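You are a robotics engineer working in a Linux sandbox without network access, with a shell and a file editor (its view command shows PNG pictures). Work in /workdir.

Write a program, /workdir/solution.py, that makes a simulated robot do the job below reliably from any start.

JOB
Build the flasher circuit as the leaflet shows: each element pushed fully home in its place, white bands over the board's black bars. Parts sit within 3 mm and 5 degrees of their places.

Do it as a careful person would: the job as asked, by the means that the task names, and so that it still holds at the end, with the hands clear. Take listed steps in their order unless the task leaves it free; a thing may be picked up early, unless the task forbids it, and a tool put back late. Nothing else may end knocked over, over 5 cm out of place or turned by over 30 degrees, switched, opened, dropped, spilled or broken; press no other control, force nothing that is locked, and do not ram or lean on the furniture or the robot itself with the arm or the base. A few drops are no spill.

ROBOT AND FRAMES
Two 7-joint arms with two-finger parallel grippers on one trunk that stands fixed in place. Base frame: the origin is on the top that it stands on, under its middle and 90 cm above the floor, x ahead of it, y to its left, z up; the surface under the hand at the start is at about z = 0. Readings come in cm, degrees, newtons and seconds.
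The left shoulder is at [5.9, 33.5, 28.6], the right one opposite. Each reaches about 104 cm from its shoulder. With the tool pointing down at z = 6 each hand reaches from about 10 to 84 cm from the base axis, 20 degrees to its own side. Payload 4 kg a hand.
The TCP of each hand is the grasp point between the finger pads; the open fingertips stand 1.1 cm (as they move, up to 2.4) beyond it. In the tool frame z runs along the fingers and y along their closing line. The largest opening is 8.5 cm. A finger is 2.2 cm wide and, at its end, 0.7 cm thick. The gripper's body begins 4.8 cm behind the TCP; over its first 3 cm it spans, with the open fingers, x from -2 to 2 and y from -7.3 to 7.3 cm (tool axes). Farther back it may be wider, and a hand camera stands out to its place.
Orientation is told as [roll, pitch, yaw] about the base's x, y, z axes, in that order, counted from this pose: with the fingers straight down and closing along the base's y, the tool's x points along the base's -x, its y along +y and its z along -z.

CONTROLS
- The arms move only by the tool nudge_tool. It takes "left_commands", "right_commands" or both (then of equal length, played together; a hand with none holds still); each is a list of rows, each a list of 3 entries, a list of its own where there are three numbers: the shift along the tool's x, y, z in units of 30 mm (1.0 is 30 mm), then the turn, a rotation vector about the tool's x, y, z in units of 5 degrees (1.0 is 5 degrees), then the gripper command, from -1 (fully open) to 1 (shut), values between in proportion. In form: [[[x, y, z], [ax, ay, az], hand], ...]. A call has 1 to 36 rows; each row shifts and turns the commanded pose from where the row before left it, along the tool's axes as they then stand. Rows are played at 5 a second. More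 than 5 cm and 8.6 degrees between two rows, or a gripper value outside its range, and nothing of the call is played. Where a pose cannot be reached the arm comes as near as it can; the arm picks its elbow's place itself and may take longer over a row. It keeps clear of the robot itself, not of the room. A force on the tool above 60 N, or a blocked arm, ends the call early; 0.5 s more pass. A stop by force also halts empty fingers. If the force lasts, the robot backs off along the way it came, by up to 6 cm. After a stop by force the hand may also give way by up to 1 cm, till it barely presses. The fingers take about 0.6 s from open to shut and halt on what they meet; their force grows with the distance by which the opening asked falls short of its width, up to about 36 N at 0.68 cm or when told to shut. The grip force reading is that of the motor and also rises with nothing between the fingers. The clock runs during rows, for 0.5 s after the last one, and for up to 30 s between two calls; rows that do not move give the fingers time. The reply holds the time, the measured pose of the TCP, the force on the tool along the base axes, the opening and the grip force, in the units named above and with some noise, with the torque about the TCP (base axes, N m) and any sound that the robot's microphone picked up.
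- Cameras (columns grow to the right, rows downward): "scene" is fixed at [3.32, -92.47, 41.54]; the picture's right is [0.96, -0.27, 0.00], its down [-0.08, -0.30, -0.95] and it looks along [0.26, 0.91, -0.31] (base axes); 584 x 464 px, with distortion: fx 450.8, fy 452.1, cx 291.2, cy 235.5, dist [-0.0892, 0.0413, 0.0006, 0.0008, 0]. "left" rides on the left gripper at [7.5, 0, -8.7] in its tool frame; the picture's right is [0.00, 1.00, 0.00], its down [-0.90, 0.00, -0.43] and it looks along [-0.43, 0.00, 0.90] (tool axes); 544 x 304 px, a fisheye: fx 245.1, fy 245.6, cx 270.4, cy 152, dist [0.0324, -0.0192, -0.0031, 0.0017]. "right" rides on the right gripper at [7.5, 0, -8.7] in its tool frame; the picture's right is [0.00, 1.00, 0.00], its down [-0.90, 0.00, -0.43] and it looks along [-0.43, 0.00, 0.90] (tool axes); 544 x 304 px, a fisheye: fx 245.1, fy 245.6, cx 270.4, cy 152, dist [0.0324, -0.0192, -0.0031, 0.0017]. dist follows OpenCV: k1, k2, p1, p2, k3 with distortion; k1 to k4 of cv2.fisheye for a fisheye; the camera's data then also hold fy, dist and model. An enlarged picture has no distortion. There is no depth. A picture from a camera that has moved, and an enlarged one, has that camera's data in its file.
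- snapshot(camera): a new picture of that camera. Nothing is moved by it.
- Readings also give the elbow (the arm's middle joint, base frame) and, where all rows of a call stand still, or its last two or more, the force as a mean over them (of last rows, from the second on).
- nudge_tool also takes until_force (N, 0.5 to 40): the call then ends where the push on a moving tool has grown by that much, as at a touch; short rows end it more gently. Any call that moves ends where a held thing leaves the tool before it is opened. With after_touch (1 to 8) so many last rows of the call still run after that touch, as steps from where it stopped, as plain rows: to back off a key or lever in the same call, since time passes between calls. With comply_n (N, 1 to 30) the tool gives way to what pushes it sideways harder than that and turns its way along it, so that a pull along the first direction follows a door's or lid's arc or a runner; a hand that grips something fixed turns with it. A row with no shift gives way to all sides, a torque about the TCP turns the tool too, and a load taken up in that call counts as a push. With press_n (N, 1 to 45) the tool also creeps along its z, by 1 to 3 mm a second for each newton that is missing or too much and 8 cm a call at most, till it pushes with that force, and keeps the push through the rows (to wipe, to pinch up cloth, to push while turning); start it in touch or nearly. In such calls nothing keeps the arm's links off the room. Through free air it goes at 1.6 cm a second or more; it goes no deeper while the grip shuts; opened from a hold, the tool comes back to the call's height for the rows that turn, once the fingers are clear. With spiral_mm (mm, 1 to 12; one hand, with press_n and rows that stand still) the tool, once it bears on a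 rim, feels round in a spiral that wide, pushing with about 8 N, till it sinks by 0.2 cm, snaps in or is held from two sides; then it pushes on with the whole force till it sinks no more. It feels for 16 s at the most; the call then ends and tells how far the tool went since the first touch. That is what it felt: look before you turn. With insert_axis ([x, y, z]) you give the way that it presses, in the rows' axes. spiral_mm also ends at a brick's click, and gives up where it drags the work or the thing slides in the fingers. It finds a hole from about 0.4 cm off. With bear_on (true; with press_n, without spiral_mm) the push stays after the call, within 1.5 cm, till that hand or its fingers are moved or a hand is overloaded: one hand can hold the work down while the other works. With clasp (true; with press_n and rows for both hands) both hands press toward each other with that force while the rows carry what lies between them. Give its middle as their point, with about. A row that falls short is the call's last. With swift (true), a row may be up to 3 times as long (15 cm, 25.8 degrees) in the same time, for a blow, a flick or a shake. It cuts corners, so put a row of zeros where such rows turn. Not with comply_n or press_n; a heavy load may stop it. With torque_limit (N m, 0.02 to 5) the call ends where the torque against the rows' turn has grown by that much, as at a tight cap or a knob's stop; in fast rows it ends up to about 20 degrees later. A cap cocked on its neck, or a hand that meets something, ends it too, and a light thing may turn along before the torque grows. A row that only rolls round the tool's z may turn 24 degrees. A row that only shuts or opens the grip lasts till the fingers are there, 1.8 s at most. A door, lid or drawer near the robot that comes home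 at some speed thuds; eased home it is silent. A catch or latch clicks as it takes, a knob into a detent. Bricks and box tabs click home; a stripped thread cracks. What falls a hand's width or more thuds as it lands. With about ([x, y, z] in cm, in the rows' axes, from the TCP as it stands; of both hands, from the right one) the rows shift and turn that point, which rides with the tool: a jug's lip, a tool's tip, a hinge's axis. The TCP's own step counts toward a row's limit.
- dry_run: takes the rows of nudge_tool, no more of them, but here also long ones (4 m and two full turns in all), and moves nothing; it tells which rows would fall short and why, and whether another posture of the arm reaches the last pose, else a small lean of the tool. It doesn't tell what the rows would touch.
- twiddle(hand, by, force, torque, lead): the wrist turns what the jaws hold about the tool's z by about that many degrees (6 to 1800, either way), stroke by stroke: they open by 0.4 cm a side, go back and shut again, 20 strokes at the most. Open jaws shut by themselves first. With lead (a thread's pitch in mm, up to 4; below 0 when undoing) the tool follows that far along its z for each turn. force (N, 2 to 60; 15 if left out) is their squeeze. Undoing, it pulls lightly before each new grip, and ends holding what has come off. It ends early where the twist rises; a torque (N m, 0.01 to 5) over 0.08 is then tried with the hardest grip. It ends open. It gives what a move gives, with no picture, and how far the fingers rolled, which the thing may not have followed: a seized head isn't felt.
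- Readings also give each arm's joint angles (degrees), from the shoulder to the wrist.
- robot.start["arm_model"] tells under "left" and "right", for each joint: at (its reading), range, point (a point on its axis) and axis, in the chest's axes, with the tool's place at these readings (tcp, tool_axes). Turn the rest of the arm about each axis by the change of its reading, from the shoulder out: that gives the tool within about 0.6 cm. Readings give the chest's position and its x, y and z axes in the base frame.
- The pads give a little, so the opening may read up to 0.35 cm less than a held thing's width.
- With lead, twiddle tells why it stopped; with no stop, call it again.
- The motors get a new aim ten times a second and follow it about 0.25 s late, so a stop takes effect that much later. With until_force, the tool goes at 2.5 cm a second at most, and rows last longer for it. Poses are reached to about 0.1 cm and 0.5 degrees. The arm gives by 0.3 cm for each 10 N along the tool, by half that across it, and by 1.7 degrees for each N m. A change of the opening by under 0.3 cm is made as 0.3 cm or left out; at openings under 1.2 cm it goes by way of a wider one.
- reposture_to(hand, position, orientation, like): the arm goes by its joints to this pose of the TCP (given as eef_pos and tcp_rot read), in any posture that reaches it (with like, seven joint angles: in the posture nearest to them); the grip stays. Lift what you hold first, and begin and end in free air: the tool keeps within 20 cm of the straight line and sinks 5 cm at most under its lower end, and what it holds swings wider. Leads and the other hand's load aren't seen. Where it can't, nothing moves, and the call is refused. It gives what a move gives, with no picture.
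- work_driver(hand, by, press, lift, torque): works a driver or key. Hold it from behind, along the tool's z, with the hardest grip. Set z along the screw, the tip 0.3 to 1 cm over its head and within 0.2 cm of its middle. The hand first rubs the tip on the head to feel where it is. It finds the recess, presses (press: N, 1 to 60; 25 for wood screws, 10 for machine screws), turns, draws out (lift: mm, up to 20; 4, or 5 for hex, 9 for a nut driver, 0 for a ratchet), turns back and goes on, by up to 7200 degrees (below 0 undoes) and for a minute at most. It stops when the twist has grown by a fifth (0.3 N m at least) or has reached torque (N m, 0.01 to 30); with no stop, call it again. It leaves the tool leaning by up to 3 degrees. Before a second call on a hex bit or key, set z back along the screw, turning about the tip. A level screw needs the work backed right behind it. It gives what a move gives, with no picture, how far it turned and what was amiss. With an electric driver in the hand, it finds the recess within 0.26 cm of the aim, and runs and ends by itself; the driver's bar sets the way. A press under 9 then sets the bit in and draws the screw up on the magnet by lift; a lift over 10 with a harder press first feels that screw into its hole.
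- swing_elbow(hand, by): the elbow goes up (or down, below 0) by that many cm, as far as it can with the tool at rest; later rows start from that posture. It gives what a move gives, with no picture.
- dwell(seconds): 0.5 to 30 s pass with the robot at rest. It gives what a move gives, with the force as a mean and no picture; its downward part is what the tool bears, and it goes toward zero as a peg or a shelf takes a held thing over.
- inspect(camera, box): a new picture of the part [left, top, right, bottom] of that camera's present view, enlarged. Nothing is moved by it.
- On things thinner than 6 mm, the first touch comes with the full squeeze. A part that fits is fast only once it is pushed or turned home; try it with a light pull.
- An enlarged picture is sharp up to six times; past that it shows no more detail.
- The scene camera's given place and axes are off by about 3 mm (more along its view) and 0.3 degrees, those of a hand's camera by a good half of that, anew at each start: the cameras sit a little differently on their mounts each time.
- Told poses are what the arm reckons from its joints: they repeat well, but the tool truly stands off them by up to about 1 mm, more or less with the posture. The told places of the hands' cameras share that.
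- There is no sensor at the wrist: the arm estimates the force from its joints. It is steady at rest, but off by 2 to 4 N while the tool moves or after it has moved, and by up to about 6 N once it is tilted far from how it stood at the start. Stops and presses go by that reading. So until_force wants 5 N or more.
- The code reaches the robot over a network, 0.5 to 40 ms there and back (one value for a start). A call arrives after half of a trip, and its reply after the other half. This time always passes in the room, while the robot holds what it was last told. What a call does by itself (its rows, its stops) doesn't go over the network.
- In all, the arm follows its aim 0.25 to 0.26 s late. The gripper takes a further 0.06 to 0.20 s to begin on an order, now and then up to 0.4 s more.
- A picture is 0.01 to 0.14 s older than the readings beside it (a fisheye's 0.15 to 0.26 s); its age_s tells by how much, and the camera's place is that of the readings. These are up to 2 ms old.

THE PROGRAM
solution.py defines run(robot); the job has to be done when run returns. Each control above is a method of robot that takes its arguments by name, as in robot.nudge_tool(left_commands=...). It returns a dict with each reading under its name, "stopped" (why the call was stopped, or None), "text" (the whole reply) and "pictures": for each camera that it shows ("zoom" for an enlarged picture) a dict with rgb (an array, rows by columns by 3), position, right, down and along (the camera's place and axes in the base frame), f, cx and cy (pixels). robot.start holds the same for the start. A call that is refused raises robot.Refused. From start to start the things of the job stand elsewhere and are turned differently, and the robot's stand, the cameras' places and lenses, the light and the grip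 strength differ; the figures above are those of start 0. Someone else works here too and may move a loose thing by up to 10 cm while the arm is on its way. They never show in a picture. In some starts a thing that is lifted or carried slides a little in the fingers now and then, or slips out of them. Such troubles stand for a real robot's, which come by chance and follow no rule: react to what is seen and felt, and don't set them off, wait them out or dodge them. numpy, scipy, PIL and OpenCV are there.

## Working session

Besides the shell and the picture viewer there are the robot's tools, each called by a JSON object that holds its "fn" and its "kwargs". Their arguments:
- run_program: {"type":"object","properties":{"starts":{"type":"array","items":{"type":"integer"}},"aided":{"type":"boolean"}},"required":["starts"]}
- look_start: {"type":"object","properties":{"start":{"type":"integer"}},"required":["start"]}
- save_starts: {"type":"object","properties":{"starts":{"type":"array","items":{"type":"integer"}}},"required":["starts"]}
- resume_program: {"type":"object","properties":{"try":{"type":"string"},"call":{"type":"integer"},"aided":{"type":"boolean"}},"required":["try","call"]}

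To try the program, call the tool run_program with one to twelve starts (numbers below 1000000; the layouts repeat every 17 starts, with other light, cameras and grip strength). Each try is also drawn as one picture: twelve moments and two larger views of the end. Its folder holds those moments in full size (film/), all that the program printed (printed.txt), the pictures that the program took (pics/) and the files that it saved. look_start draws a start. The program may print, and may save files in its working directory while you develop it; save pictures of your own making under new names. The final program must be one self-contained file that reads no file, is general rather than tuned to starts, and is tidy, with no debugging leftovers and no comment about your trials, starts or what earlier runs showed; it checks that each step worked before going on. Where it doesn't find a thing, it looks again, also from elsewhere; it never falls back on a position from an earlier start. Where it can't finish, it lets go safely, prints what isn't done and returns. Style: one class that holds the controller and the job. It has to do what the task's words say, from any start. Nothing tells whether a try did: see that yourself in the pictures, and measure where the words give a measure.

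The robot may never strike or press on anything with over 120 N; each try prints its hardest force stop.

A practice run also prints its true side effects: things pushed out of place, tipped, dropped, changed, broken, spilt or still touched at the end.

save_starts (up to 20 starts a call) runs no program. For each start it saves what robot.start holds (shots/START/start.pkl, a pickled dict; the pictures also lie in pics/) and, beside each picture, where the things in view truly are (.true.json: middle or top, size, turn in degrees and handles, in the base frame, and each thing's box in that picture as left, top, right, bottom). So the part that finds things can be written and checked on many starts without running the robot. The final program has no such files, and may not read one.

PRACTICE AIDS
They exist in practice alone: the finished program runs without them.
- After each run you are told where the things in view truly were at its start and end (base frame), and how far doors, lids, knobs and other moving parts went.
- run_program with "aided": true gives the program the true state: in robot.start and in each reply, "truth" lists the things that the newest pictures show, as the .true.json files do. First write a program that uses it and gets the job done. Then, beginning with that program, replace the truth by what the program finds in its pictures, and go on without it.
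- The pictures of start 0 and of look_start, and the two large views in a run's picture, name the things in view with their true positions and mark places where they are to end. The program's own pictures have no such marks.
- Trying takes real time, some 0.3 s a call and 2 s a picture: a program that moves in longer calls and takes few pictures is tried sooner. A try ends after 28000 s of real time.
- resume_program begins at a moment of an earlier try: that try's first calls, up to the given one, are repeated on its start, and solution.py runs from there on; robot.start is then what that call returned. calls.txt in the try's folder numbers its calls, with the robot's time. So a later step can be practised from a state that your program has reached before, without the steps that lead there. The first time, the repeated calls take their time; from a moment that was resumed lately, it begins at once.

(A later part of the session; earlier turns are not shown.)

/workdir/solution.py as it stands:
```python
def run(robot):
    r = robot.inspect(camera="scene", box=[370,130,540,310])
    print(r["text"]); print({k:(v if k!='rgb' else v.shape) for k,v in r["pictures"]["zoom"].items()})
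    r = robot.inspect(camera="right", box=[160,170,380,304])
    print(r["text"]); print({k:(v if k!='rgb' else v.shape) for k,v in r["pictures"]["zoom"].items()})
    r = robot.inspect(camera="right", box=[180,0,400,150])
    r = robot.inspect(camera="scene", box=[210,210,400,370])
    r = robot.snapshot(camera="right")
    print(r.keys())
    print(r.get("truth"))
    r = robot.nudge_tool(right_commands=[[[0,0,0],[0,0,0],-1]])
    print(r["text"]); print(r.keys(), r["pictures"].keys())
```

View /workdir/pics/scenes0.png

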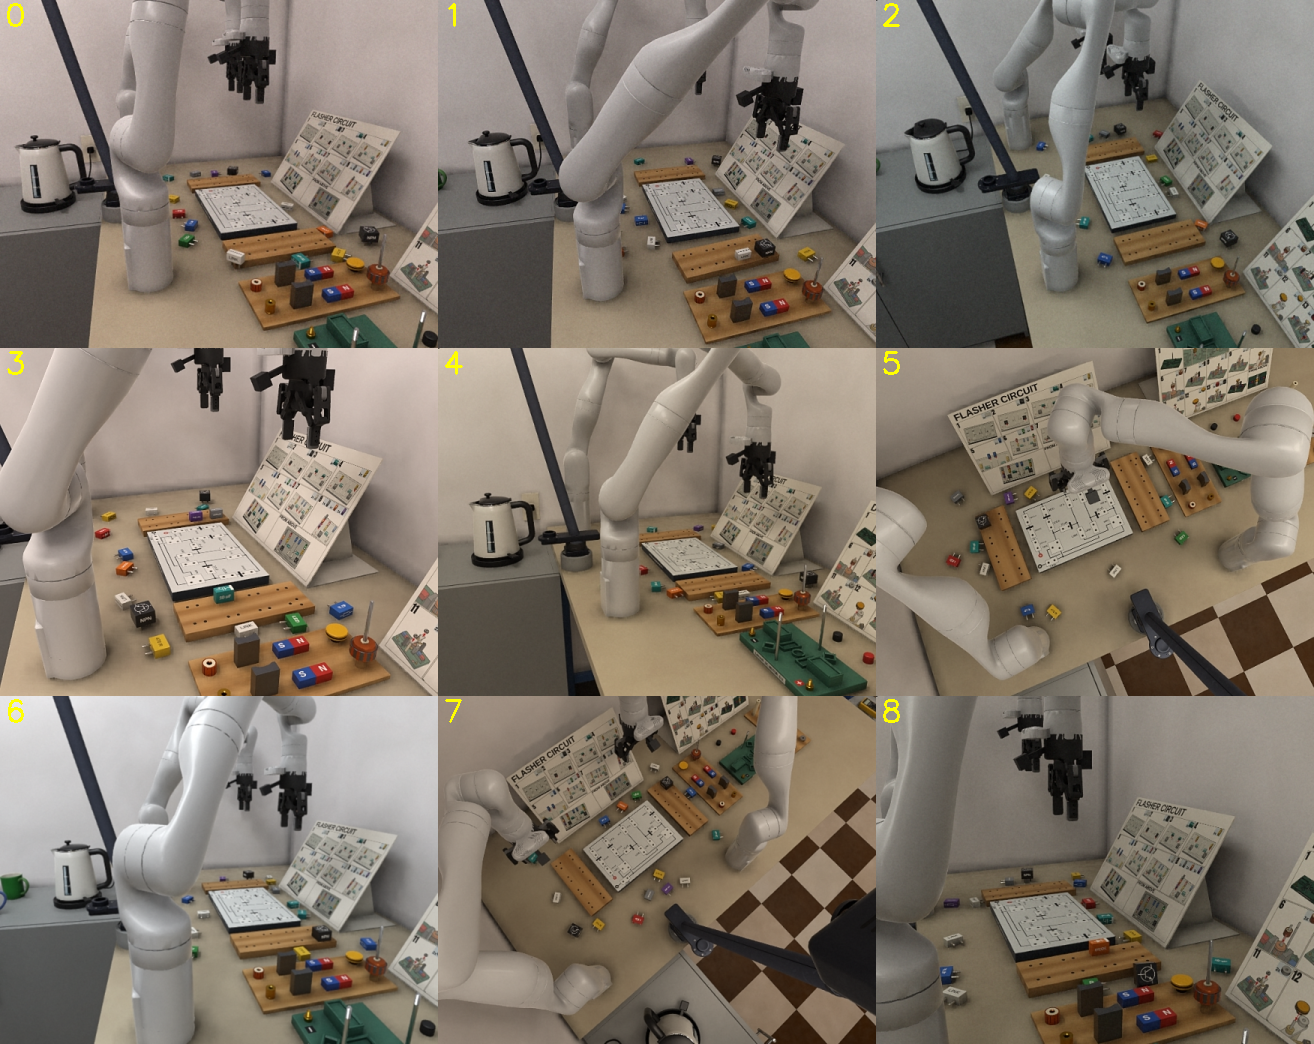

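View /workdir/pics/scenes1.png

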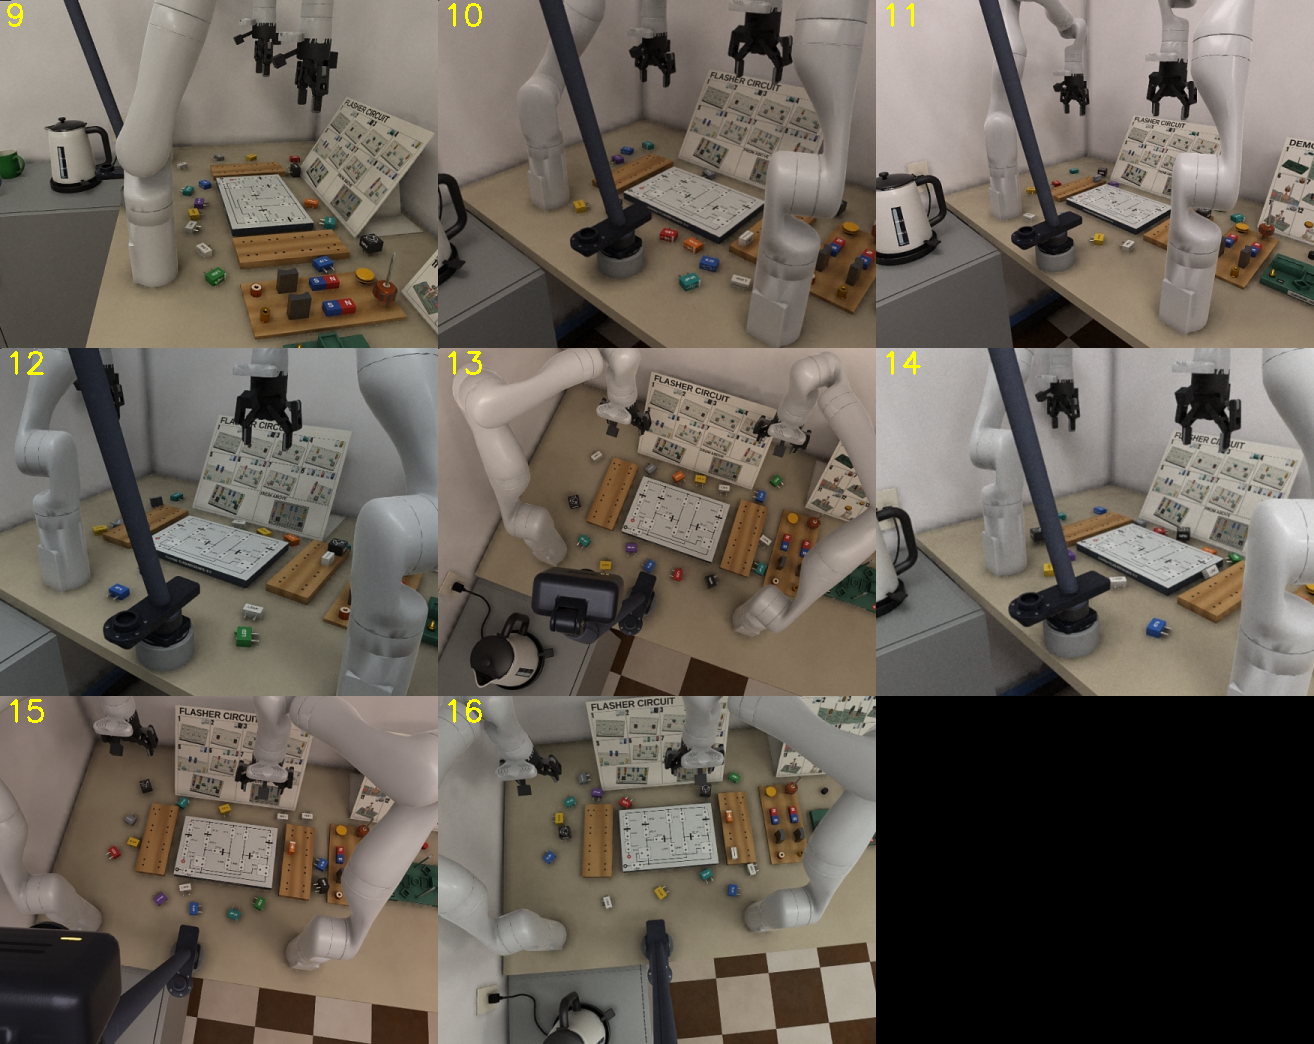

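```bash
mkdir -p /workdir/dev; cd /workdir; cat > dev/mini.py <<'EOF'
import numpy as np, time, pickle, cv2, os
from scipy.spatial.transform import Rotation as Rot
R0=np.diag([-1.,1,-1])
def rpy(r,p,y): return Rot.from_euler('xyz',[r,p,y],degrees=True).as_matrix()@R0
def rv(v): return Rot.from_rotvec(v,degrees=True).as_matrix()
class M:
    def __init__(s,robot):
        s.r=robot; s.last=robot.start; s.g={'left':-1,'right':-1}; s.n=0; s.shots=[]
    def pose(s,h): return np.array(s.last[h+'_eef_pos']), rpy(*s.last[h+'_tcp_rot'])
    def rows(s,h,p1,R1,g=None,step=4.5,turn=8,n=None):
        p,R=s.pose(h)
        if g is not None: s.g[h]=g
        w=Rot.from_matrix(R.T@R1).as_rotvec(degrees=True)
        n=n or max(1,int(np.ceil(max(np.linalg.norm(p1-p)/step,np.linalg.norm(w)/turn))))
        rows=[]
        for i in range(n):
            rows.append([list(R.T@(p1-p)/n/3),list(w/n/5),s.g[h]])
            R=R@rv(w/n)
        return rows
    def go(s,h,p1,R1=None,g=None,step=4.5,**kw):
        p1=np.array(p1,float)
        if R1 is None: R1=s.pose(h)[1]
        rows=s.rows(h,p1,R1,g,step)
        t=time.time()
        s.last=s.r.nudge_tool(**{h+'_commands':rows},**kw)
        p,R=s.pose(h)
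        print('go',h,len(rows),'err',np.round(p-p1,2),np.round(Rot.from_matrix(R.T@R1).as_rotvec(degrees=True),2),s.last['stopped'],'t',s.last['time'],'real %.1f'%(time.time()-t),s.last[h+'_joint angles'],s.last[h+'_wrist_force'])
        return s.last
    def zoom(s,h,box,tag=''):
        t=time.time()
        r=s.r.inspect(camera=h,box=[int(b) for b in box]); p=r['pictures']['zoom']
        s.shots.append(dict(tag=tag,hand=h,pic=p,pose=s.pose(h) if h!='scene' else None,truth=r.get('truth')))
        print('zoom',tag,box,p['f'],p['cx'],p['cy'],p['rgb'].shape,'real %.1f'%(time.time()-t))
        return p
    def save(s): pickle.dump(s.shots,open('shots.pkl','wb'))
def look_pose(target,dist,yaw,tilt):
    "tool pose with the camera axis through target; tilt = camera axis from vertical"
    R=rpy(0,0,yaw)@rv([0,25.5-tilt,0])
    along=R@np.array([-0.43,0,0.903])
    cam=np.array(target)-along*dist
    return cam-R@np.array([7.5,0,-8.7]),R
EOF
cat dev/mini.py > solution.py; cat >> solution.py <<'EOF'
def run(robot):
    print(os.getcwd(), os.path.exists('/workdir/dev/mini.py'), os.cpu_count())
    m=M(robot)
    h='right'
    m.go('left',[35,30,30])
    p,R=look_pose([34,-3,2],32,0,0)
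    m.go(h,p,R)
    m.zoom(h,[130,12,410,292],'board')
    for b in ([150,60,250,160],[240,60,340,160],[310,60,410,160],[150,140,250,240],[240,140,340,240],[310,140,410,240]):
        m.zoom(h,b,'boardpart')
    p,R=look_pose([62,-4,12],30,0,45)
    m.go(h,p,R)
    m.zoom(h,[120,0,420,300],'leaflet')
    for b in ([150,20,270,140],[270,20,390,140],[150,110,270,230],[270,110,390,230]):
        m.zoom(h,b,'leafpart')
    m.go(h,[30,-5,25],rpy(0,0,0))
    for t,yaw in (([16.5,-5.3,1],90),([17.9,-12.7,1],90),([16.9,7.2,1],90),([24,-34,2],0),([39,-36.5,1],0),([51.4,-26.2,1],0),([58.7,-33.3,2],0)):
        p,R=look_pose(t,22,yaw,25)
        m.go(h,p,R)
        m.zoom(h,[225,107,315,197],'el')
    m.save()
EOF
```

```text
(no output)
```

{"fn": "run_program", "kwargs": {"starts": [0], "aided": true}}

```text
start 0: the program ran to its end; ended at 19 s after 30 calls; force stops 0; side effects: none; picture: runs/004_start0/film.png
truly, at the start (base frame, cm): plug-in transistor middle [42.3, 24.6, 2.0], turned -122.0 degrees; plug-in transistor middle [58.7, -33.3, 2.0], turned 161.0 degrees; plug-in capacitor middle [18.4, 28.4, 0.9], turned -51.0 degrees; plug-in capacitor middle [39.0, -36.5, 0.9], turned -82.0 degrees; yellow resistor middle [16.9, 7.2, 0.9], turned -44.0 degrees; yellow resistor middle [48.1, -37.6, 0.9], turned -136.0 degrees; blue resistor middle [54.8, 23.0, 0.9], turned 91.0 degrees; blue resistor middle [17.9, -12.7, 0.9], turned 60.0 degrees; red lamp module middle [16.5, -5.3, 0.9], turned 171.0 degrees; green lamp module middle [16.1, -21.2, 0.9], turned -131.0 degrees; bridging plug middle [24.0, -34.1, 2.2], turned 131.0 degrees; bridging plug middle [49.4, -8.0, 0.9], turned -38.0 degrees; bridging plug middle [9.6, 15.7,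 0.9], turned 46.0 degrees; plug-in fuse middle [36.6, 28.3, 0.9], turned -96.0 degrees; plug-in diode middle [51.4, -26.2, 0.9], turned -79.0 degrees; plug-in switch middle [28.5, 30.7, 0.9], turned 22.0 degrees
truly, at the end (base frame, cm): plug-in transistor middle [42.3, 24.6, 2.0], turned -122.0 degrees; plug-in transistor middle [58.7, -33.3, 2.0], turned 161.0 degrees; plug-in capacitor middle [18.4, 28.4, 0.9], turned -51.0 degrees; plug-in capacitor middle [39.0, -36.5, 0.9], turned -82.0 degrees; yellow resistor middle [16.9, 7.2, 0.9], turned -44.0 degrees; yellow resistor middle [48.1, -37.6, 0.9], turned -136.0 degrees; blue resistor middle [54.8, 23.0, 0.9], turned 91.0 degrees; blue resistor middle [17.9, -12.7, 0.9], turned 60.0 degrees; red lamp module middle [16.5, -5.3, 0.9], turned 171.0 degrees; green lamp module middle [16.1, -21.2, 0.9], turned -131.0 degrees; bridging plug middle [24.0, -34.1, 2.2], turned 131.0 degrees; bridging plug middle [49.4, -8.0, 0.9], turned -38.0 degrees; bridging plug middle [9.6, 15.7, 0.9], turned 46.0 degrees; plug-in fuse middle [36.6, 28.3, 0.9], turned -96.0 degrees; plug-in diode middle [51.4, -26.2, 0.9], turned -79.0 degrees; plug-in switch middle [28.5, 30.7, 0.9], turned 22.0 degrees
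544, 3) real 0.7
zoom boardpart [240, 60, 340, 160] 1248.5 162.9 501.8 (544, 544, 3) real 0.6
zoom boardpart [310, 60, 410, 160] 1075.9 -175.5 488.7 (544, 544, 3) real 0.6
zoom boardpart [150, 140, 250, 240] 1151.3 640.0 69.1 (544, 544, 3) real 0.6
zoom boardpart [240, 140, 340, 240] 1254.5 162.7 62.8 (544, 544, 3) real 0.7
zoom boardpart [310, 140, 410, 240] 1082.6 -176.6 75.0 (544, 544, 3) real 0.6
go right 6 err [ 0.06 -0.13  0.09] [ 0.2  -0.2  -0.28] None t 4.5 real 1.5 [31.8, 22.2, -11.2, 88.2, 20.2, 56.7, 128.9] [2.7, 0.5, -0.7]
zoom leaflet [120, 0, 420, 300] 333.3 272.8 276.8 (544, 544, 3) real 0.8
zoom leafpart [150, 20, 270, 140] 908.7 541.4 588.2 (544, 544, 3) real 0.6
zoom leafpart [270, 20, 390, 140] 910.3 5.4 588.3 (544, 544, 3) real 0.6
zoom leafpart [150, 110, 270, 230] 991.3 545.4 188.0 (544, 544, 3) real 0.6
zoom leafpart [270, 110, 390, 230] 993.3 1.4 188.0 (544, 544, 3) real 0.6
go right 5 err [-0.14  0.09 -0.13] [-0.4  0.5 -0.1] None t 6.0 real 2.4 [33.5, 13.1, -20.2, 103.9, 5.7, 64.0, 124.3] [0.4, 0.6, -1.7]
go right 12 err [-0.01 -0.01  0.07] [0.1 0.4 0.4] None t 8.9 real 3.5 [28.2, 21.9, -49.5, 130.6, 27.4, 38.1, 172.6] [0.9, -0.2, -0.4]
zoom el [225, 107, 315, 197] 1451.6 274.5 271.8 (544, 544, 3) real 0.9
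go right 2 err [-0.02 -0.02  0.04] [ 0.2  0.1 -0.2] None t 9.9 real 1.6 [3.0, 20.1, -65.9, 139.5, 31.6, 36.8, 175.9] [-0.5, 0.9, 0.1]
zoom el [225, 107, 315, 197] 1451.6 274.5 271.8 (544, 544, 3) real 0.7
go right 5 err [ 0.04  0.09 -0.12] [ 0.2 -0.2 -0.2] None t 11.6 real 2.2 [36.5, 40.7, -57.6, 109.1, 41.9, 55.2, 155.7] [-0.1, 0.3, -0.1]
zoom el [225, 107, 315, 197] 1451.6 274.5 271.8 (544, 544, 3) real 1.0
go right 12 err [-1.16  9.87 -0.13] [-0.34 -0.18 22.6 ] None t 15.4 real 4.6 [-41.5, 21.0, -87.3, 144.9, 33.7, 39.8, 129.8] [0.7, 1.4, -1.0]
zoom el [225, 107, 315, 197] 1451.6 274.5 271.8 (544, 544, 3) real 0.8
go right 5 err [ 0.01 -0.02 -0.05] [ 0.5 -0.2  0.1] None t 16.9 real 2.1 [-54.3, 36.5, -67.8, 124.1, 44.5, 50.7, 138.9] [0.6, 0.2, -1.2]
zoom el [225, 107, 315, 197] 1451.6 274.5 271.8 (544, 544, 3) real 1.0
go right 4 err [-0.02  0.07  0.02] [-0.3  0.2 -0. ] None t 18.4 real 1.9 [-26.8, 45.7, -59.3, 101.4, 45.1, 60.7, 130.7] [0.3, -0.1, -0.9]
zoom el [225, 107, 315, 197] 1451.6 274.5 271.8 (544, 544, 3) real 0.8
go right 3 err [ 0.04 -0.16  0.05] [ 0.  -0.  -0.1] None t 19.5 real 1.1 [-31.4, 51.2, -58.4, 86.4, 45.2, 68.8, 145.3] [0.6, 1.2, -0.9]
zoom el [225, 107, 315, 197] 1451.6 274.5 271.8 (544, 544, 3) real 0.7
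```

```bash
cd /workdir; ls runs/*/; cat runs/004*/printed.txt
```

```text
runs/002_start1/:
pics

runs/003_start0/:
calls.txt
film
film.png
pics
printed.txt
solution.py

runs/004_start0/:
calls.txt
film
film.png
pics
printed.txt
shots.pkl
solution.py
/workdir/runs/004_start0 True 2
go left 3 err [-0.03  0.04 -0.04] [-0.1  0.1 -0. ] None t 1.1 real 1.1 [-27.2, -0.4, -32.0, 108.3, -0.3, 71.9, 175.4] [-0.2, 0.5, -0.9]
go right 4 err [ 0.01 -0.01 -0.04] [-0.19  0.    0.18] None t 2.6 real 1.3 [22.5, 37.5, -20.7, 76.1, -3.9, 87.8, 139.7] [-0.2, -1.2, -1.0]
zoom board [130, 12, 410, 292] 375.3 272.8 271.8 (544, 544, 3) real 0.9
zoom boardpart [150, 60, 250, 160] 1146.1 639.6 495.6 (544, 544, 3) real 0.7
zoom boardpart [240, 60, 340, 160] 1248.5 162.9 501.8 (544, 544, 3) real 0.6
zoom boardpart [310, 60, 410, 160] 1075.9 -175.5 488.7 (544, 544, 3) real 0.6
zoom boardpart [150, 140, 250, 240] 1151.3 640.0 69.1 (544, 544, 3) real 0.6
zoom boardpart [240, 140, 340, 240] 1254.5 162.7 62.8 (544, 544, 3) real 0.7
zoom boardpart [310, 140, 410, 240] 1082.6 -176.6 75.0 (544, 544, 3) real 0.6
go right 6 err [ 0.06 -0.13  0.09] [ 0.2  -0.2  -0.28] None t 4.5 real 1.5 [31.8, 22.2, -11.2, 88.2, 20.2, 56.7, 128.9] [2.7, 0.5, -0.7]
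zoom leaflet [120, 0, 420, 300] 333.3 272.8 276.8 (544, 544, 3) real 0.8
zoom leafpart [150, 20, 270, 140] 908.7 541.4 588.2 (544, 544, 3) real 0.6
zoom leafpart [270, 20, 390, 140] 910.3 5.4 588.3 (544, 544, 3) real 0.6
zoom leafpart [150, 110, 270, 230] 991.3 545.4 188.0 (544, 544, 3) real 0.6
zoom leafpart [270, 110, 390, 230] 993.3 1.4 188.0 (544, 544, 3) real 0.6
go right 5 err [-0.14  0.09 -0.13] [-0.4  0.5 -0.1] None t 6.0 real 2.4 [33.5, 13.1, -20.2, 103.9, 5.7, 64.0, 124.3] [0.4, 0.6, -1.7]
go right 12 err [-0.01 -0.01  0.07] [0.1 0.4 0.4] None t 8.9 real 3.5 [28.2, 21.9, -49.5, 130.6, 27.4, 38.1, 172.6] [0.9, -0.2, -0.4]
zoom el [225, 107, 315, 197] 1451.6 274.5 271.8 (544, 544, 3) real 0.9
go right 2 err [-0.02 -0.02  0.04] [ 0.2  0.1 -0.2] None t 9.9 real 1.6 [3.0, 20.1, -65.9, 139.5, 31.6, 36.8, 175.9] [-0.5, 0.9, 0.1]
zoom el [225, 107, 315, 197] 1451.6 274.5 271.8 (544, 544, 3) real 0.7
go right 5 err [ 0.04  0.09 -0.12] [ 0.2 -0.2 -0.2] None t 11.6 real 2.2 [36.5, 40.7, -57.6, 109.1, 41.9, 55.2, 155.7] [-0.1, 0.3, -0.1]
zoom el [225, 107, 315, 197] 1451.6 274.5 271.8 (544, 544, 3) real 1.0
go right 12 err [-1.16  9.87 -0.13] [-0.34 -0.18 22.6 ] None t 15.4 real 4.6 [-41.5, 21.0, -87.3, 144.9, 33.7, 39.8, 129.8] [0.7, 1.4, -1.0]
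zoom el [225, 107, 315, 197] 1451.6 274.5 271.8 (544, 544, 3) real 0.8
go right 5 err [ 0.01 -0.02 -0.05] [ 0.5 -0.2  0.1] None t 16.9 real 2.1 [-54.3, 36.5, -67.8, 124.1, 44.5, 50.7, 138.9] [0.6, 0.2, -1.2]
zoom el [225, 107, 315, 197] 1451.6 274.5 271.8 (544, 544, 3) real 1.0
go right 4 err [-0.02  0.07  0.02] [-0.3  0.2 -0. ] None t 18.4 real 1.9 [-26.8, 45.7, -59.3, 101.4, 45.1, 60.7, 130.7] [0.3, -0.1, -0.9]
zoom el [225, 107, 315, 197] 1451.6 274.5 271.8 (544, 544, 3) real 0.8
go right 3 err [ 0.04 -0.16  0.05] [ 0.  -0.  -0.1] None t 19.5 real 1.1 [-31.4, 51.2, -58.4, 86.4, 45.2, 68.8, 145.3] [0.6, 1.2, -0.9]
zoom el [225, 107, 315, 197] 1451.6 274.5 271.8 (544, 544, 3) real 0.7
```

```bash
cd /workdir; cat > dev/mont.py <<'EOF'
import sys,cv2,numpy as np
def mont(ims,cols,size=None,labels=None):
    if size: ims=[cv2.resize(i,(size,int(size*i.shape[0]/i.shape[1])),interpolation=cv2.INTER_AREA if size<i.shape[1] else cv2.INTER_CUBIC) for i in ims]
    H=max(i.shape[0] for i in ims); W=max(i.shape[1] for i in ims)
    rows=(len(ims)+cols-1)//cols
    out=np.zeros((rows*H,cols*W,3),np.uint8)
    for k,i in enumerate(ims):
        i=np.ascontiguousarray(i).copy()
        if labels: cv2.putText(i,str(labels[k]),(3,14),0,0.45,(0,255,255),1)
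        out[k//cols*H:k//cols*H+i.shape[0],k%cols*W:k%cols*W+i.shape[1]]=i
    return out
if __name__=='__main__':
    out,cols,size=sys.argv[1],int(sys.argv[2]),int(sys.argv[3])
    fs=sys.argv[4:]
    cv2.imwrite(out,mont([cv2.imread(f) for f in fs],cols,size or None,[f.split('/')[-1][:-4] for f in fs]))
EOF
P=runs/004_start0/pics; python3 dev/mont.py pics/a.png 3 0 $P/00[2-7]_zoom.png;  python3 dev/mont.py pics/b.png 2 0 $P/009_zoom.png $P/01[0-2]_zoom.png; python3 dev/mont.py pics/c.png 4 400 $P/001_zoom.png $P/01[3-9]_zoom.png; python3 -c "
import cv2
b=cv2.imread('pics/b.png'); cv2.imwrite('pics/b.png',b[::-1,::-1])"
```

```text
[ WARN:0@0.007] global loadsave.cpp:275 findDecoder imread_('runs/004_start0/pics/001_zoom.png'): can't open/read file: check file path/integrity
Traceback (most recent call last):
  File "/workdir/dev/mont.py", line 15, in <module>
    cv2.imwrite(out,mont([cv2.imread(f) for f in fs],cols,size or None,[f.split('/')[-1][:-4] for f in fs]))
                    ~~~~^^^^^^^^^^^^^^^^^^^^^^^^^^^^^^^^^^^^^^^^^^^^^^^^^^^^^^^^^^^^^^^^^^^^^^^^^^^^^^^^^^^
  File "/workdir/dev/mont.py", line 3, in mont
    if size: ims=[cv2.resize(i,(size,int(size*i.shape[0]/i.shape[1])),interpolation=cv2.INTER_AREA if size<i.shape[1] else cv2.INTER_CUBIC) for i in ims]
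                                              ^^^^^^^
AttributeError: 'NoneType' object has no attribute 'shape'
```

View /workdir/pics/b.png

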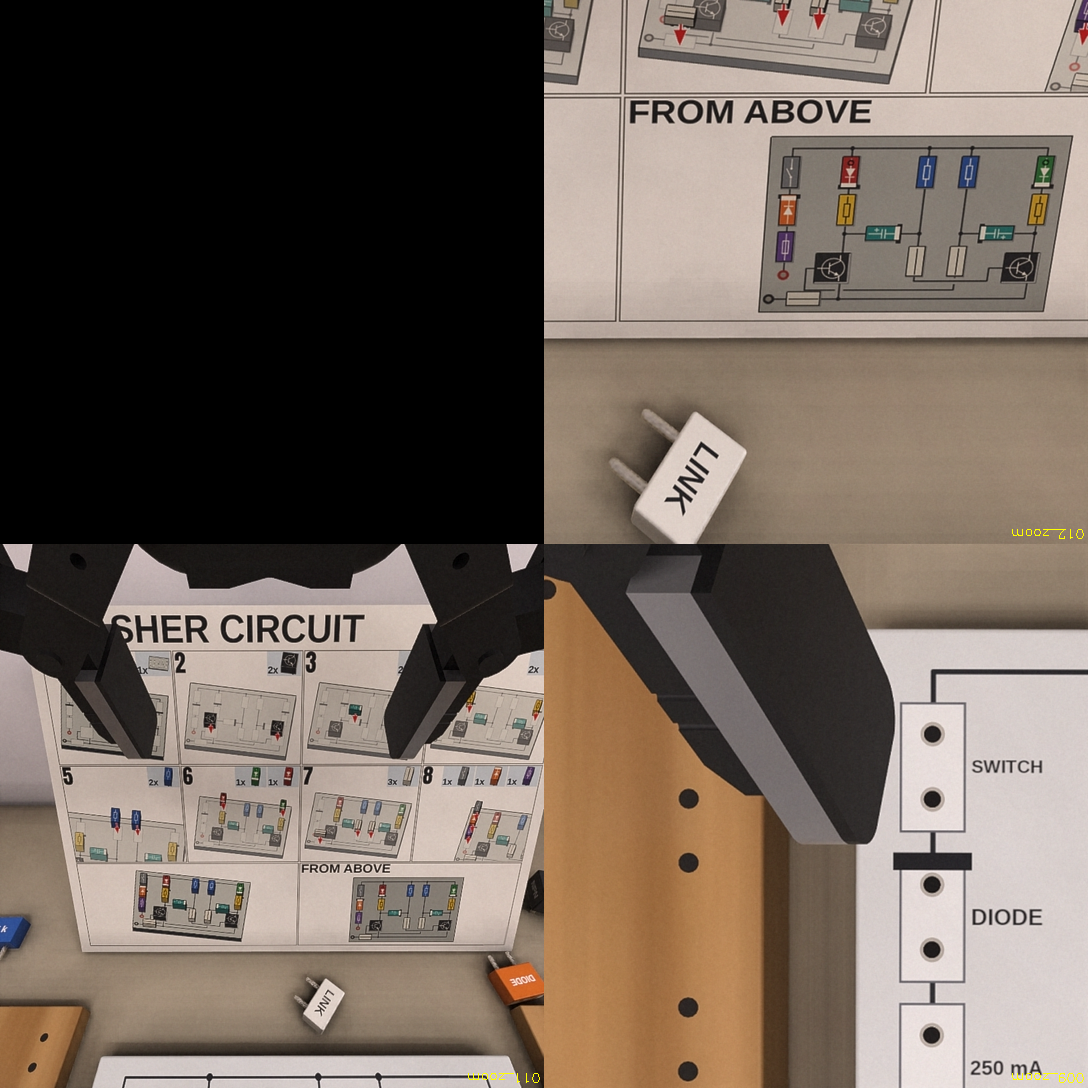

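View /workdir/pics/c.png

```text
The path /workdir/pics/c.png does not exist. Please provide a valid path.
```

```bash
cd /workdir; P=runs/004_start0/pics; ls $P/*.png | tr '\n' ' '; python3 dev/mont.py pics/c.png 4 400 $P/003_zoom.png $(ls $P/*zoom.png | tail -7)
```

```text
runs/004_start0/pics/000_left.png runs/004_start0/pics/000_right.png runs/004_start0/pics/000_scene.png runs/004_start0/pics/003_zoom.png runs/004_start0/pics/004_zoom.png runs/004_start0/pics/005_zoom.png runs/004_start0/pics/006_zoom.png runs/004_start0/pics/007_zoom.png runs/004_start0/pics/008_zoom.png runs/004_start0/pics/009_zoom.png runs/004_start0/pics/011_zoom.png runs/004_start0/pics/012_zoom.png runs/004_start0/pics/013_zoom.png runs/004_start0/pics/014_zoom.png runs/004_start0/pics/015_zoom.png runs/004_start0/pics/019_zoom.png runs/004_start0/pics/021_zoom.png runs/004_start0/pics/024_zoom.png runs/004_start0/pics/026_zoom.png runs/004_start0/pics/029_zoom.png runs/004_start0/pics/031_zoom.png runs/004_start0/pics/033_zoom.png 
```

View /workdir/pics/c.png

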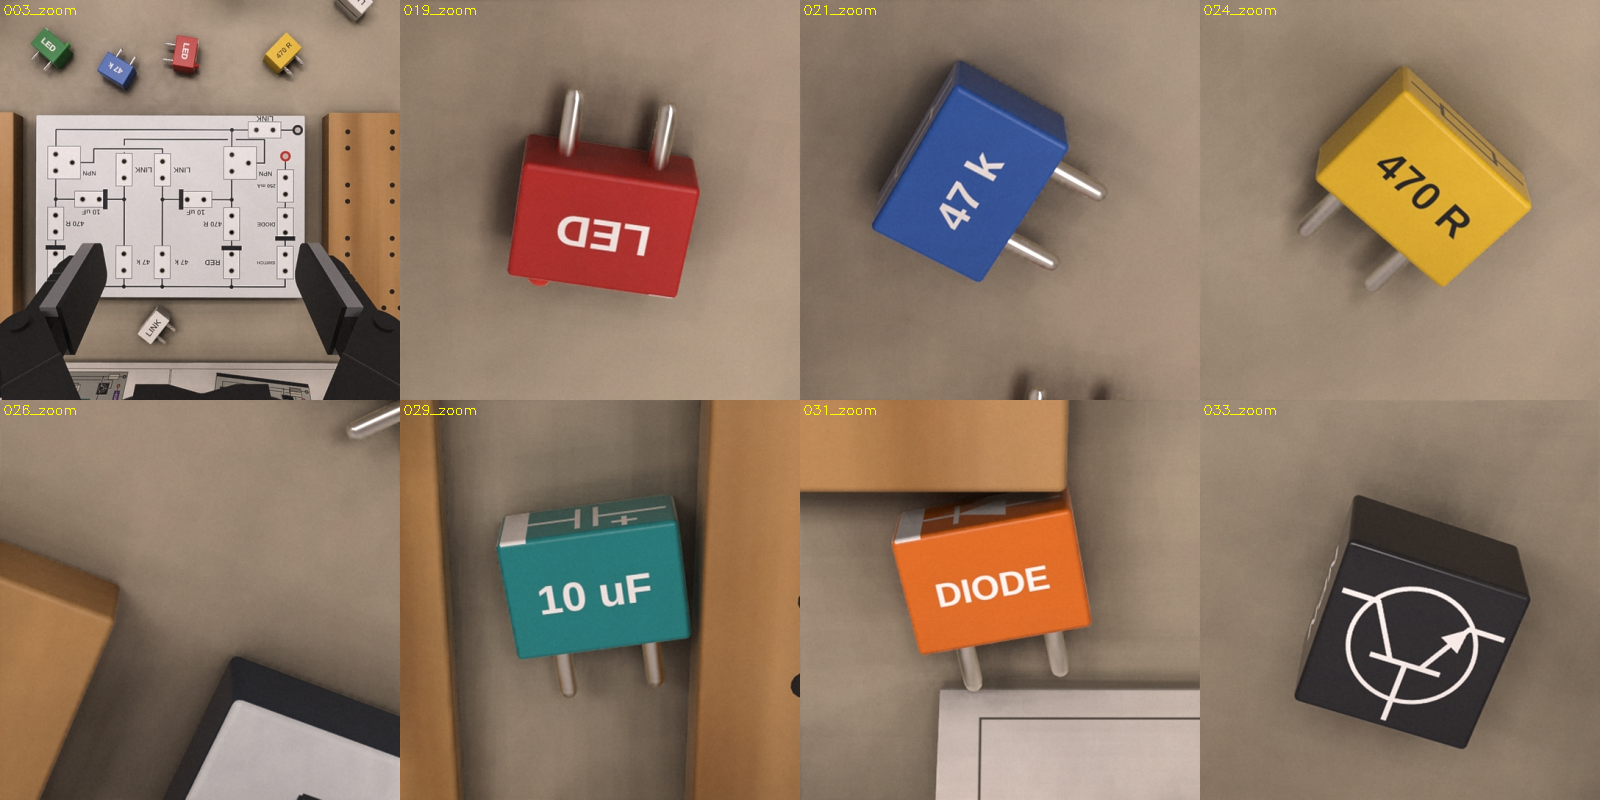

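```bash
cd /workdir; cat dev/mini.py > solution.py; cat >> solution.py <<'EOF'
import builtins,io,contextlib
def run(robot):
    m=M(robot)
    buf=io.StringIO()
    with contextlib.redirect_stdout(buf):
        R=rpy(0,0,0)@rv([0,10,0])
        def at(c): return np.array(c)-R@np.array([7.5,0,-8.7])
        m.go('left',at([33,30,47]),R)
        m.go('right',at([48,-20,47]),R)
        for h,cs in (('right',([48,-20,47],[22,-12,47])),('left',([48,22,47],[22,14,47]))):
            for c in cs:
                m.go(h,at(c),R)
                for b in ([95,0,275,180],[265,0,445,180]):
                    m.zoom(h,b,'survey')
            if h=='right': m.go(h,at([36,-32,47]),R)
        m.go('left',at([30,3,40]),R)
        m.zoom('left',[150,0,390,240],'board')
        r=robot.snapshot(camera='left'); m.shots.append(dict(tag='wide',hand='left',pic=r['pictures']['left'],pose=m.pose('left'),truth=r.get('truth')))
    m.save(); open('log.txt','w').write(buf.getvalue())
EOF
```

```text
(no output)
```

{"fn": "run_program", "kwargs": {"starts": [0,1,2,3,4,5]}}

```text
start 0: the program ran to its end; ended at 12 s after 18 calls; force stops 0; side effects: none; picture: runs/005_start0/film.png
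truly, at the start (base frame, cm): plug-in transistor middle [42.3, 24.6, 2.0], turned -122.0 degrees; plug-in transistor middle [58.7, -33.3, 2.0], turned 161.0 degrees; plug-in capacitor middle [18.4, 28.4, 0.9], turned -51.0 degrees; plug-in capacitor middle [39.0, -36.5, 0.9], turned -82.0 degrees; yellow resistor middle [16.9, 7.2, 0.9], turned -44.0 degrees; yellow resistor middle [48.1, -37.6, 0.9], turned -136.0 degrees; blue resistor middle [54.8, 23.0, 0.9], turned 91.0 degrees; blue resistor middle [17.9, -12.7, 0.9], turned 60.0 degrees; red lamp module middle [16.5, -5.3, 0.9], turned 171.0 degrees; green lamp module middle [16.1, -21.2, 0.9], turned -131.0 degrees; bridging plug middle [24.0, -34.1, 2.2], turned 131.0 degrees; bridging plug middle [49.4, -8.0, 0.9], turned -38.0 degrees; bridging plug middle [9.6, 15.7, 0.9], turned 46.0 degrees; plug-in fuse middle [36.6, 28.3, 0.9], turned -96.0 degrees; plug-in diode middle [51.4, -26.2, 0.9], turned -79.0 degrees; plug-in switch middle [28.5, 30.7, 0.9], turned 22.0 degrees
truly, at the end (base frame, cm): plug-in transistor middle [42.3, 24.6, 2.0], turned -122.0 degrees; plug-in transistor middle [58.7, -33.3, 2.0], turned 161.0 degrees; plug-in capacitor middle [18.4, 28.4, 0.9], turned -51.0 degrees; plug-in capacitor middle [39.0, -36.5, 0.9], turned -82.0 degrees; yellow resistor middle [16.9, 7.2, 0.9], turned -44.0 degrees; yellow resistor middle [48.1, -37.6, 0.9], turned -136.0 degrees; blue resistor middle [54.8, 23.0, 0.9], turned 91.0 degrees; blue resistor middle [17.9, -12.7, 0.9], turned 60.0 degrees; red lamp module middle [16.5, -5.3, 0.9], turned 171.0 degrees; green lamp module middle [16.1, -21.2, 0.9], turned -131.0 degrees; bridging plug middle [24.0, -34.1, 2.2], turned 131.0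 degrees; bridging plug middle [49.4, -8.0, 0.9], turned -38.0 degrees; bridging plug middle [9.6, 15.7, 0.9], turned 46.0 degrees; plug-in fuse middle [36.6, 28.3, 0.9], turned -96.0 degrees; plug-in diode middle [51.4, -26.2, 0.9], turned -79.0 degrees; plug-in switch middle [28.5, 30.7, 0.9], turned 22.0 degrees

start 1: the program ran to its end; ended at 12 s after 18 calls; force stops 0; side effects: none; picture: runs/005_start1/film.png
truly, at the start (base frame, cm): plug-in transistor middle [57.7, 22.1, 2.0], turned -31.0 degrees; plug-in transistor middle [46.0, -33.4, 2.5], turned 4.0 degrees; plug-in capacitor middle [28.4, 31.7, 0.9], turned -154.0 degrees; plug-in capacitor middle [49.0, -19.3, 0.9], turned 104.0 degrees; yellow resistor middle [49.9, -7.9, 0.9], turned -52.0 degrees; yellow resistor middle [57.2, -36.6, 0.9], turned -165.0 degrees; blue resistor middle [15.6, -2.5, 0.9], turned -106.0 degrees; blue resistor middle [19.7, -9.7, 0.9], turned -2.0 degrees; red lamp module middle [14.4, 24.9, 0.9], turned 100.0 degrees; green lamp module middle [11.0, -14.7, 0.9], turned -52.0 degrees; bridging plug middle [20.7, -21.6, 0.9], turned -107.0 degrees; bridging plug middle [39.8, -33.9, 2.2], turned 4.0 degrees; bridging plug middle [15.4, 3.7, 0.9], turned 28.0 degrees; plug-in fuse middle [48.7, 27.7, 0.9], turned -89.0 degrees; plug-in diode middle [11.5, -22.4, 0.9], turned -84.0 degrees; plug-in switch middle [48.9, 0.9, 0.9], turned -6.0 degrees
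truly, at the end (base frame, cm): plug-in transistor middle [57.7, 22.1, 2.0], turned -31.0 degrees; plug-in transistor middle [46.0, -33.4, 2.5], turned 4.0 degrees; plug-in capacitor middle [28.4, 31.7, 0.9], turned -154.0 degrees; plug-in capacitor middle [49.0, -19.3, 0.9], turned 104.0 degrees; yellow resistor middle [49.9, -7.9, 0.9], turned -52.0 degrees; yellow resistor middle [57.2, -36.6, 0.9], turned -165.0 degrees; blue resistor middle [15.6, -2.5, 0.9], turned -106.0 degrees; blue resistor middle [19.7, -9.7, 0.9], turned -2.0 degrees; red lamp module middle [14.4, 24.9, 0.9], turned 100.0 degrees; green lamp module middle [11.0, -14.7, 0.9], turned -52.0 degrees; bridging plug middle [20.7, -21.6, 0.9], turned -107.0 degrees; bridging plug middle [39.8, -33.9, 2.2], turned 4.0 degrees; bridging plug middle [15.4, 3.7, 0.9], turned 28.0 degrees; plug-in fuse middle [48.7, 27.7, 0.9], turned -89.0 degrees; plug-in diode middle [11.5, -22.4, 0.9], turned -84.0 degrees; plug-in switch middle [48.9, 0.9, 0.9], turned -6.0 degrees

start 2: the program ran to its end; ended at 15 s after 18 calls; force stops 0; side effects: none; picture: runs/005_start2/film.png
truly, at the start (base frame, cm): plug-in transistor middle [44.5, 27.1, 2.0], turned 15.0 degrees; plug-in transistor middle [55.1, -36.1, 2.0], turned -82.0 degrees; plug-in capacitor middle [31.4, 27.6, 0.9], turned 21.0 degrees; plug-in capacitor middle [17.0, -15.5, 0.9], turned 61.0 degrees; yellow resistor middle [49.7, 8.4, 0.9], turned -1.0 degrees; yellow resistor middle [9.1, -15.6, 0.9], turned 20.0 degrees; blue resistor middle [13.7, 27.1, 0.9], turned -121.0 degrees; blue resistor middle [18.6, -31.6, 0.9], turned 140.0 degrees; red lamp module middle [58.2, 21.2, 0.9], turned 125.0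 degrees; green lamp module middle [49.1, -5.3, 0.9], turned 103.0 degrees; bridging plug middle [17.8, -2.7, 0.9], turned -32.0 degrees; bridging plug middle [48.8, -11.4, 0.9], turned 86.0 degrees; bridging plug middle [11.0, 7.6, 0.9], turned -136.0 degrees; plug-in fuse middle [20.7, 7.5, 0.9], turned 115.0 degrees; plug-in diode middle [51.4, -27.0, 0.9], turned -45.0 degrees; plug-in switch middle [37.9, 27.7, 0.9], turned 129.0 degrees
truly, at the end (base frame, cm): plug-in transistor middle [44.5, 27.1, 2.0], turned 15.0 degrees; plug-in transistor middle [55.1, -36.1, 2.0], turned -82.0 degrees; plug-in capacitor middle [31.4, 27.6, 0.9], turned 21.0 degrees; plug-in capacitor middle [17.0, -15.5, 0.9], turned 61.0 degrees; yellow resistor middle [49.7, 8.4, 0.9], turned -1.0 degrees; yellow resistor middle [9.1, -15.6, 0.9], turned 20.0 degrees; blue resistor middle [13.7, 27.1, 0.9], turned -121.0 degrees; blue resistor middle [18.6, -31.6, 0.9], turned 140.0 degrees; red lamp module middle [58.2, 21.2, 0.9], turned 125.0 degrees; green lamp module middle [49.1, -5.3, 0.9], turned 103.0 degrees; bridging plug middle [17.8, -2.7, 0.9], turned -32.0 degrees; bridging plug middle [48.8, -11.4, 0.9], turned 86.0 degrees; bridging plug middle [11.0, 7.6, 0.9], turned -136.0 degrees; plug-in fuse middle [20.7, 7.5, 0.9], turned 115.0 degrees; plug-in diode middle [51.4, -27.0, 0.9], turned -45.0 degrees; plug-in switch middle [37.9, 27.7, 0.9], turned 129.0 degrees

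start 3: the program ran to its end; ended at 14 s after 18 calls; force stops 0; side effects: none; picture: runs/005_start3/film.png
truly, at the start (base frame, cm): plug-in transistor middle [47.4, 32.2, 2.0], turned 75.0 degrees; plug-in transistor middle [17.6, -27.7, 2.0], turned -171.0 degrees; plug-in capacitor middle [44.2, 25.5, 0.9], turned 37.0 degrees; plug-in capacitor middle [33.1, -27.1, 2.5], turned 0.0 degrees; yellow resistor middle [15.0, 28.4, 0.9], turned 44.0 degrees; yellow resistor middle [18.4, -35.0, 0.9], turned 96.0 degrees; blue resistor middle [16.9, 0.4, 0.9], turned 104.0 degrees; blue resistor middle [53.3, -35.5, 0.9], turned 10.0 degrees; red lamp module middle [12.8, 15.8, 0.9], turned 38.0 degrees; green lamp module middle [42.9, -36.7, 0.9], turned 86.0 degrees; bridging plug middle [15.5, -19.5, 0.9], turned -72.0 degrees; bridging plug middle [34.2, -36.4, 0.9], turned -176.0 degrees; bridging plug middle [28.5, 27.4, 0.9], turned 168.0 degrees; plug-in fuse middle [39.1, 13.8, 2.5], turned 2.0 degrees; plug-in diode middle [17.2, -6.9, 0.9], turned -127.0 degrees; plug-in switch middle [45.3, 14.0, 2.5], turned 1.0 degrees
truly, at the end (base frame, cm): plug-in transistor middle [47.4, 32.2, 2.0], turned 75.0 degrees; plug-in transistor middle [17.6, -27.7, 2.0], turned -171.0 degrees; plug-in capacitor middle [44.2, 25.5, 0.9], turned 37.0 degrees; plug-in capacitor middle [33.1, -27.1, 2.5], turned 0.0 degrees; yellow resistor middle [15.0, 28.4, 0.9], turned 44.0 degrees; yellow resistor middle [18.4, -35.0, 0.9], turned 96.0 degrees; blue resistor middle [16.9, 0.4, 0.9], turned 104.0 degrees; blue resistor middle [53.3, -35.5, 0.9], turned 10.0 degrees; red lamp module middle [12.8, 15.8, 0.9], turned 38.0 degrees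; green lamp module middle [42.9, -36.7, 0.9], turned 86.0 degrees; bridging plug middle [15.5, -19.5, 0.9], turned -72.0 degrees; bridging plug middle [34.2, -36.4, 0.9], turned -176.0 degrees; bridging plug middle [28.5, 27.4, 0.9], turned 168.0 degrees; plug-in fuse middle [39.1, 13.8, 2.5], turned 2.0 degrees; plug-in diode middle [17.2, -6.9, 0.9], turned -127.0 degrees; plug-in switch middle [45.3, 14.0, 2.5], turned 1.0 degrees

start 4: the program ran to its end; ended at 14 s after 18 calls; force stops 0; side effects: none; picture: runs/005_start4/film.png
truly, at the start (base frame, cm): plug-in transistor middle [20.8, 26.4, 2.0], turned 176.0 degrees; plug-in transistor middle [59.7, -36.7, 2.0], turned -93.0 degrees; plug-in capacitor middle [35.2, 29.0, 0.9], turned -42.0 degrees; plug-in capacitor middle [18.7, -24.9, 0.9], turned -105.0 degrees; yellow resistor middle [60.2, 22.4, 0.9], turned 152.0 degrees; yellow resistor middle [31.2, -36.6, 0.9], turned 82.0 degrees; blue resistor middle [13.1, 4.9, 0.9], turned 109.0 degrees; blue resistor middle [50.1, -21.1, 0.9], turned -148.0 degrees; red lamp module middle [18.2, -11.6, 0.9], turned -74.0 degrees; green lamp module middle [5.7, -19.7, 0.9], turned -33.0 degrees; bridging plug middle [38.0, -36.6, 0.9], turned -1.0 degrees; bridging plug middle [11.3, -10.9, 0.9], turned 101.0 degrees; bridging plug middle [17.6, 12.8, 0.9], turned -17.0 degrees; plug-in fuse middle [53.0, 25.2, 0.9], turned 31.0 degrees; plug-in diode middle [21.6, -30.8, 0.9], turned -168.0 degrees; plug-in switch middle [50.3, 1.5, 0.9], turned 121.0 degrees
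truly, at the end (base frame, cm): plug-in transistor middle [20.8, 26.4, 2.0], turned 176.0 degrees; plug-in transistor middle [59.7, -36.7, 2.0], turned -93.0 degrees; plug-in capacitor middle [35.2, 29.0, 0.9], turned -42.0 degrees; plug-in capacitor middle [18.7, -24.9, 0.9], turned -105.0 degrees; yellow resistor middle [60.2, 22.4, 0.9], turned 152.0 degrees; yellow resistor middle [31.2, -36.6, 0.9], turned 82.0 degrees; blue resistor middle [13.1, 4.9, 0.9], turned 109.0 degrees; blue resistor middle [50.1, -21.1, 0.9], turned -148.0 degrees; red lamp module middle [18.2, -11.6, 0.9], turned -74.0 degrees; green lamp module middle [5.7, -19.7, 0.9], turned -33.0 degrees; bridging plug middle [38.0, -36.6, 0.9], turned -1.0 degrees; bridging plug middle [11.3, -10.9, 0.9], turned 101.0 degrees; bridging plug middle [17.6, 12.8, 0.9], turned -17.0 degrees; plug-in fuse middle [53.0, 25.2, 0.9], turned 31.0 degrees; plug-in diode middle [21.6, -30.8, 0.9], turned -168.0 degrees; plug-in switch middle [50.3, 1.5, 0.9], turned 121.0 degrees

start 5: the program ran to its end; ended at 17 s after 18 calls; force stops 0; side effects: none; picture: runs/005_start5/film.png
truly, at the start (base frame, cm): plug-in transistor middle [45.5, 34.3, 2.5], turned 0.0 degrees; plug-in transistor middle [56.3, -16.6, 2.0], turned 93.0 degrees; plug-in capacitor middle [39.5, 39.1, 0.9], turned 160.0 degrees; plug-in capacitor middle [29.6, -21.7, 0.9], turned -173.0 degrees; yellow resistor middle [11.7, 24.8, 0.9], turned 26.0 degrees; yellow resistor middle [48.7, 17.1, 0.9], turned 119.0 degrees; blue resistor middle [14.7, 31.3, 0.9], turned 85.0 degrees; blue resistor middle [50.7, 1.1, 0.9], turned -94.0 degrees; red lamp module middle [38.5, 47.2, 0.9], turned -136.0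 degrees; green lamp module middle [17.6, -20.3, 0.9], turned -74.0 degrees; bridging plug middle [16.4, 3.0, 0.9], turned -63.0 degrees; bridging plug middle [44.9, -22.2, 0.9], turned -172.0 degrees; bridging plug middle [32.4, 39.7, 0.9], turned -36.0 degrees; plug-in fuse middle [50.3, 23.8, 0.9], turned 174.0 degrees; plug-in diode middle [50.2, -4.4, 0.9], turned -81.0 degrees; plug-in switch middle [57.0, 39.8, 0.9], turned 108.0 degrees
truly, at the end (base frame, cm): plug-in transistor middle [45.5, 34.3, 2.5], turned 0.0 degrees; plug-in transistor middle [56.3, -16.6, 2.0], turned 93.0 degrees; plug-in capacitor middle [39.5, 39.1, 0.9], turned 160.0 degrees; plug-in capacitor middle [29.6, -21.7, 0.9], turned -173.0 degrees; yellow resistor middle [11.7, 24.8, 0.9], turned 26.0 degrees; yellow resistor middle [48.7, 17.1, 0.9], turned 119.0 degrees; blue resistor middle [14.7, 31.3, 0.9], turned 85.0 degrees; blue resistor middle [50.7, 1.1, 0.9], turned -94.0 degrees; red lamp module middle [38.5, 47.2, 0.9], turned -136.0 degrees; green lamp module middle [17.6, -20.3, 0.9], turned -74.0 degrees; bridging plug middle [16.4, 3.0, 0.9], turned -63.0 degrees; bridging plug middle [44.9, -22.2, 0.9], turned -172.0 degrees; bridging plug middle [32.4, 39.7, 0.9], turned -36.0 degrees; plug-in fuse middle [50.3, 23.8, 0.9], turned 174.0 degrees; plug-in diode middle [50.2, -4.4, 0.9], turned -81.0 degrees; plug-in switch middle [57.0, 39.8, 0.9], turned 108.0 degrees
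```

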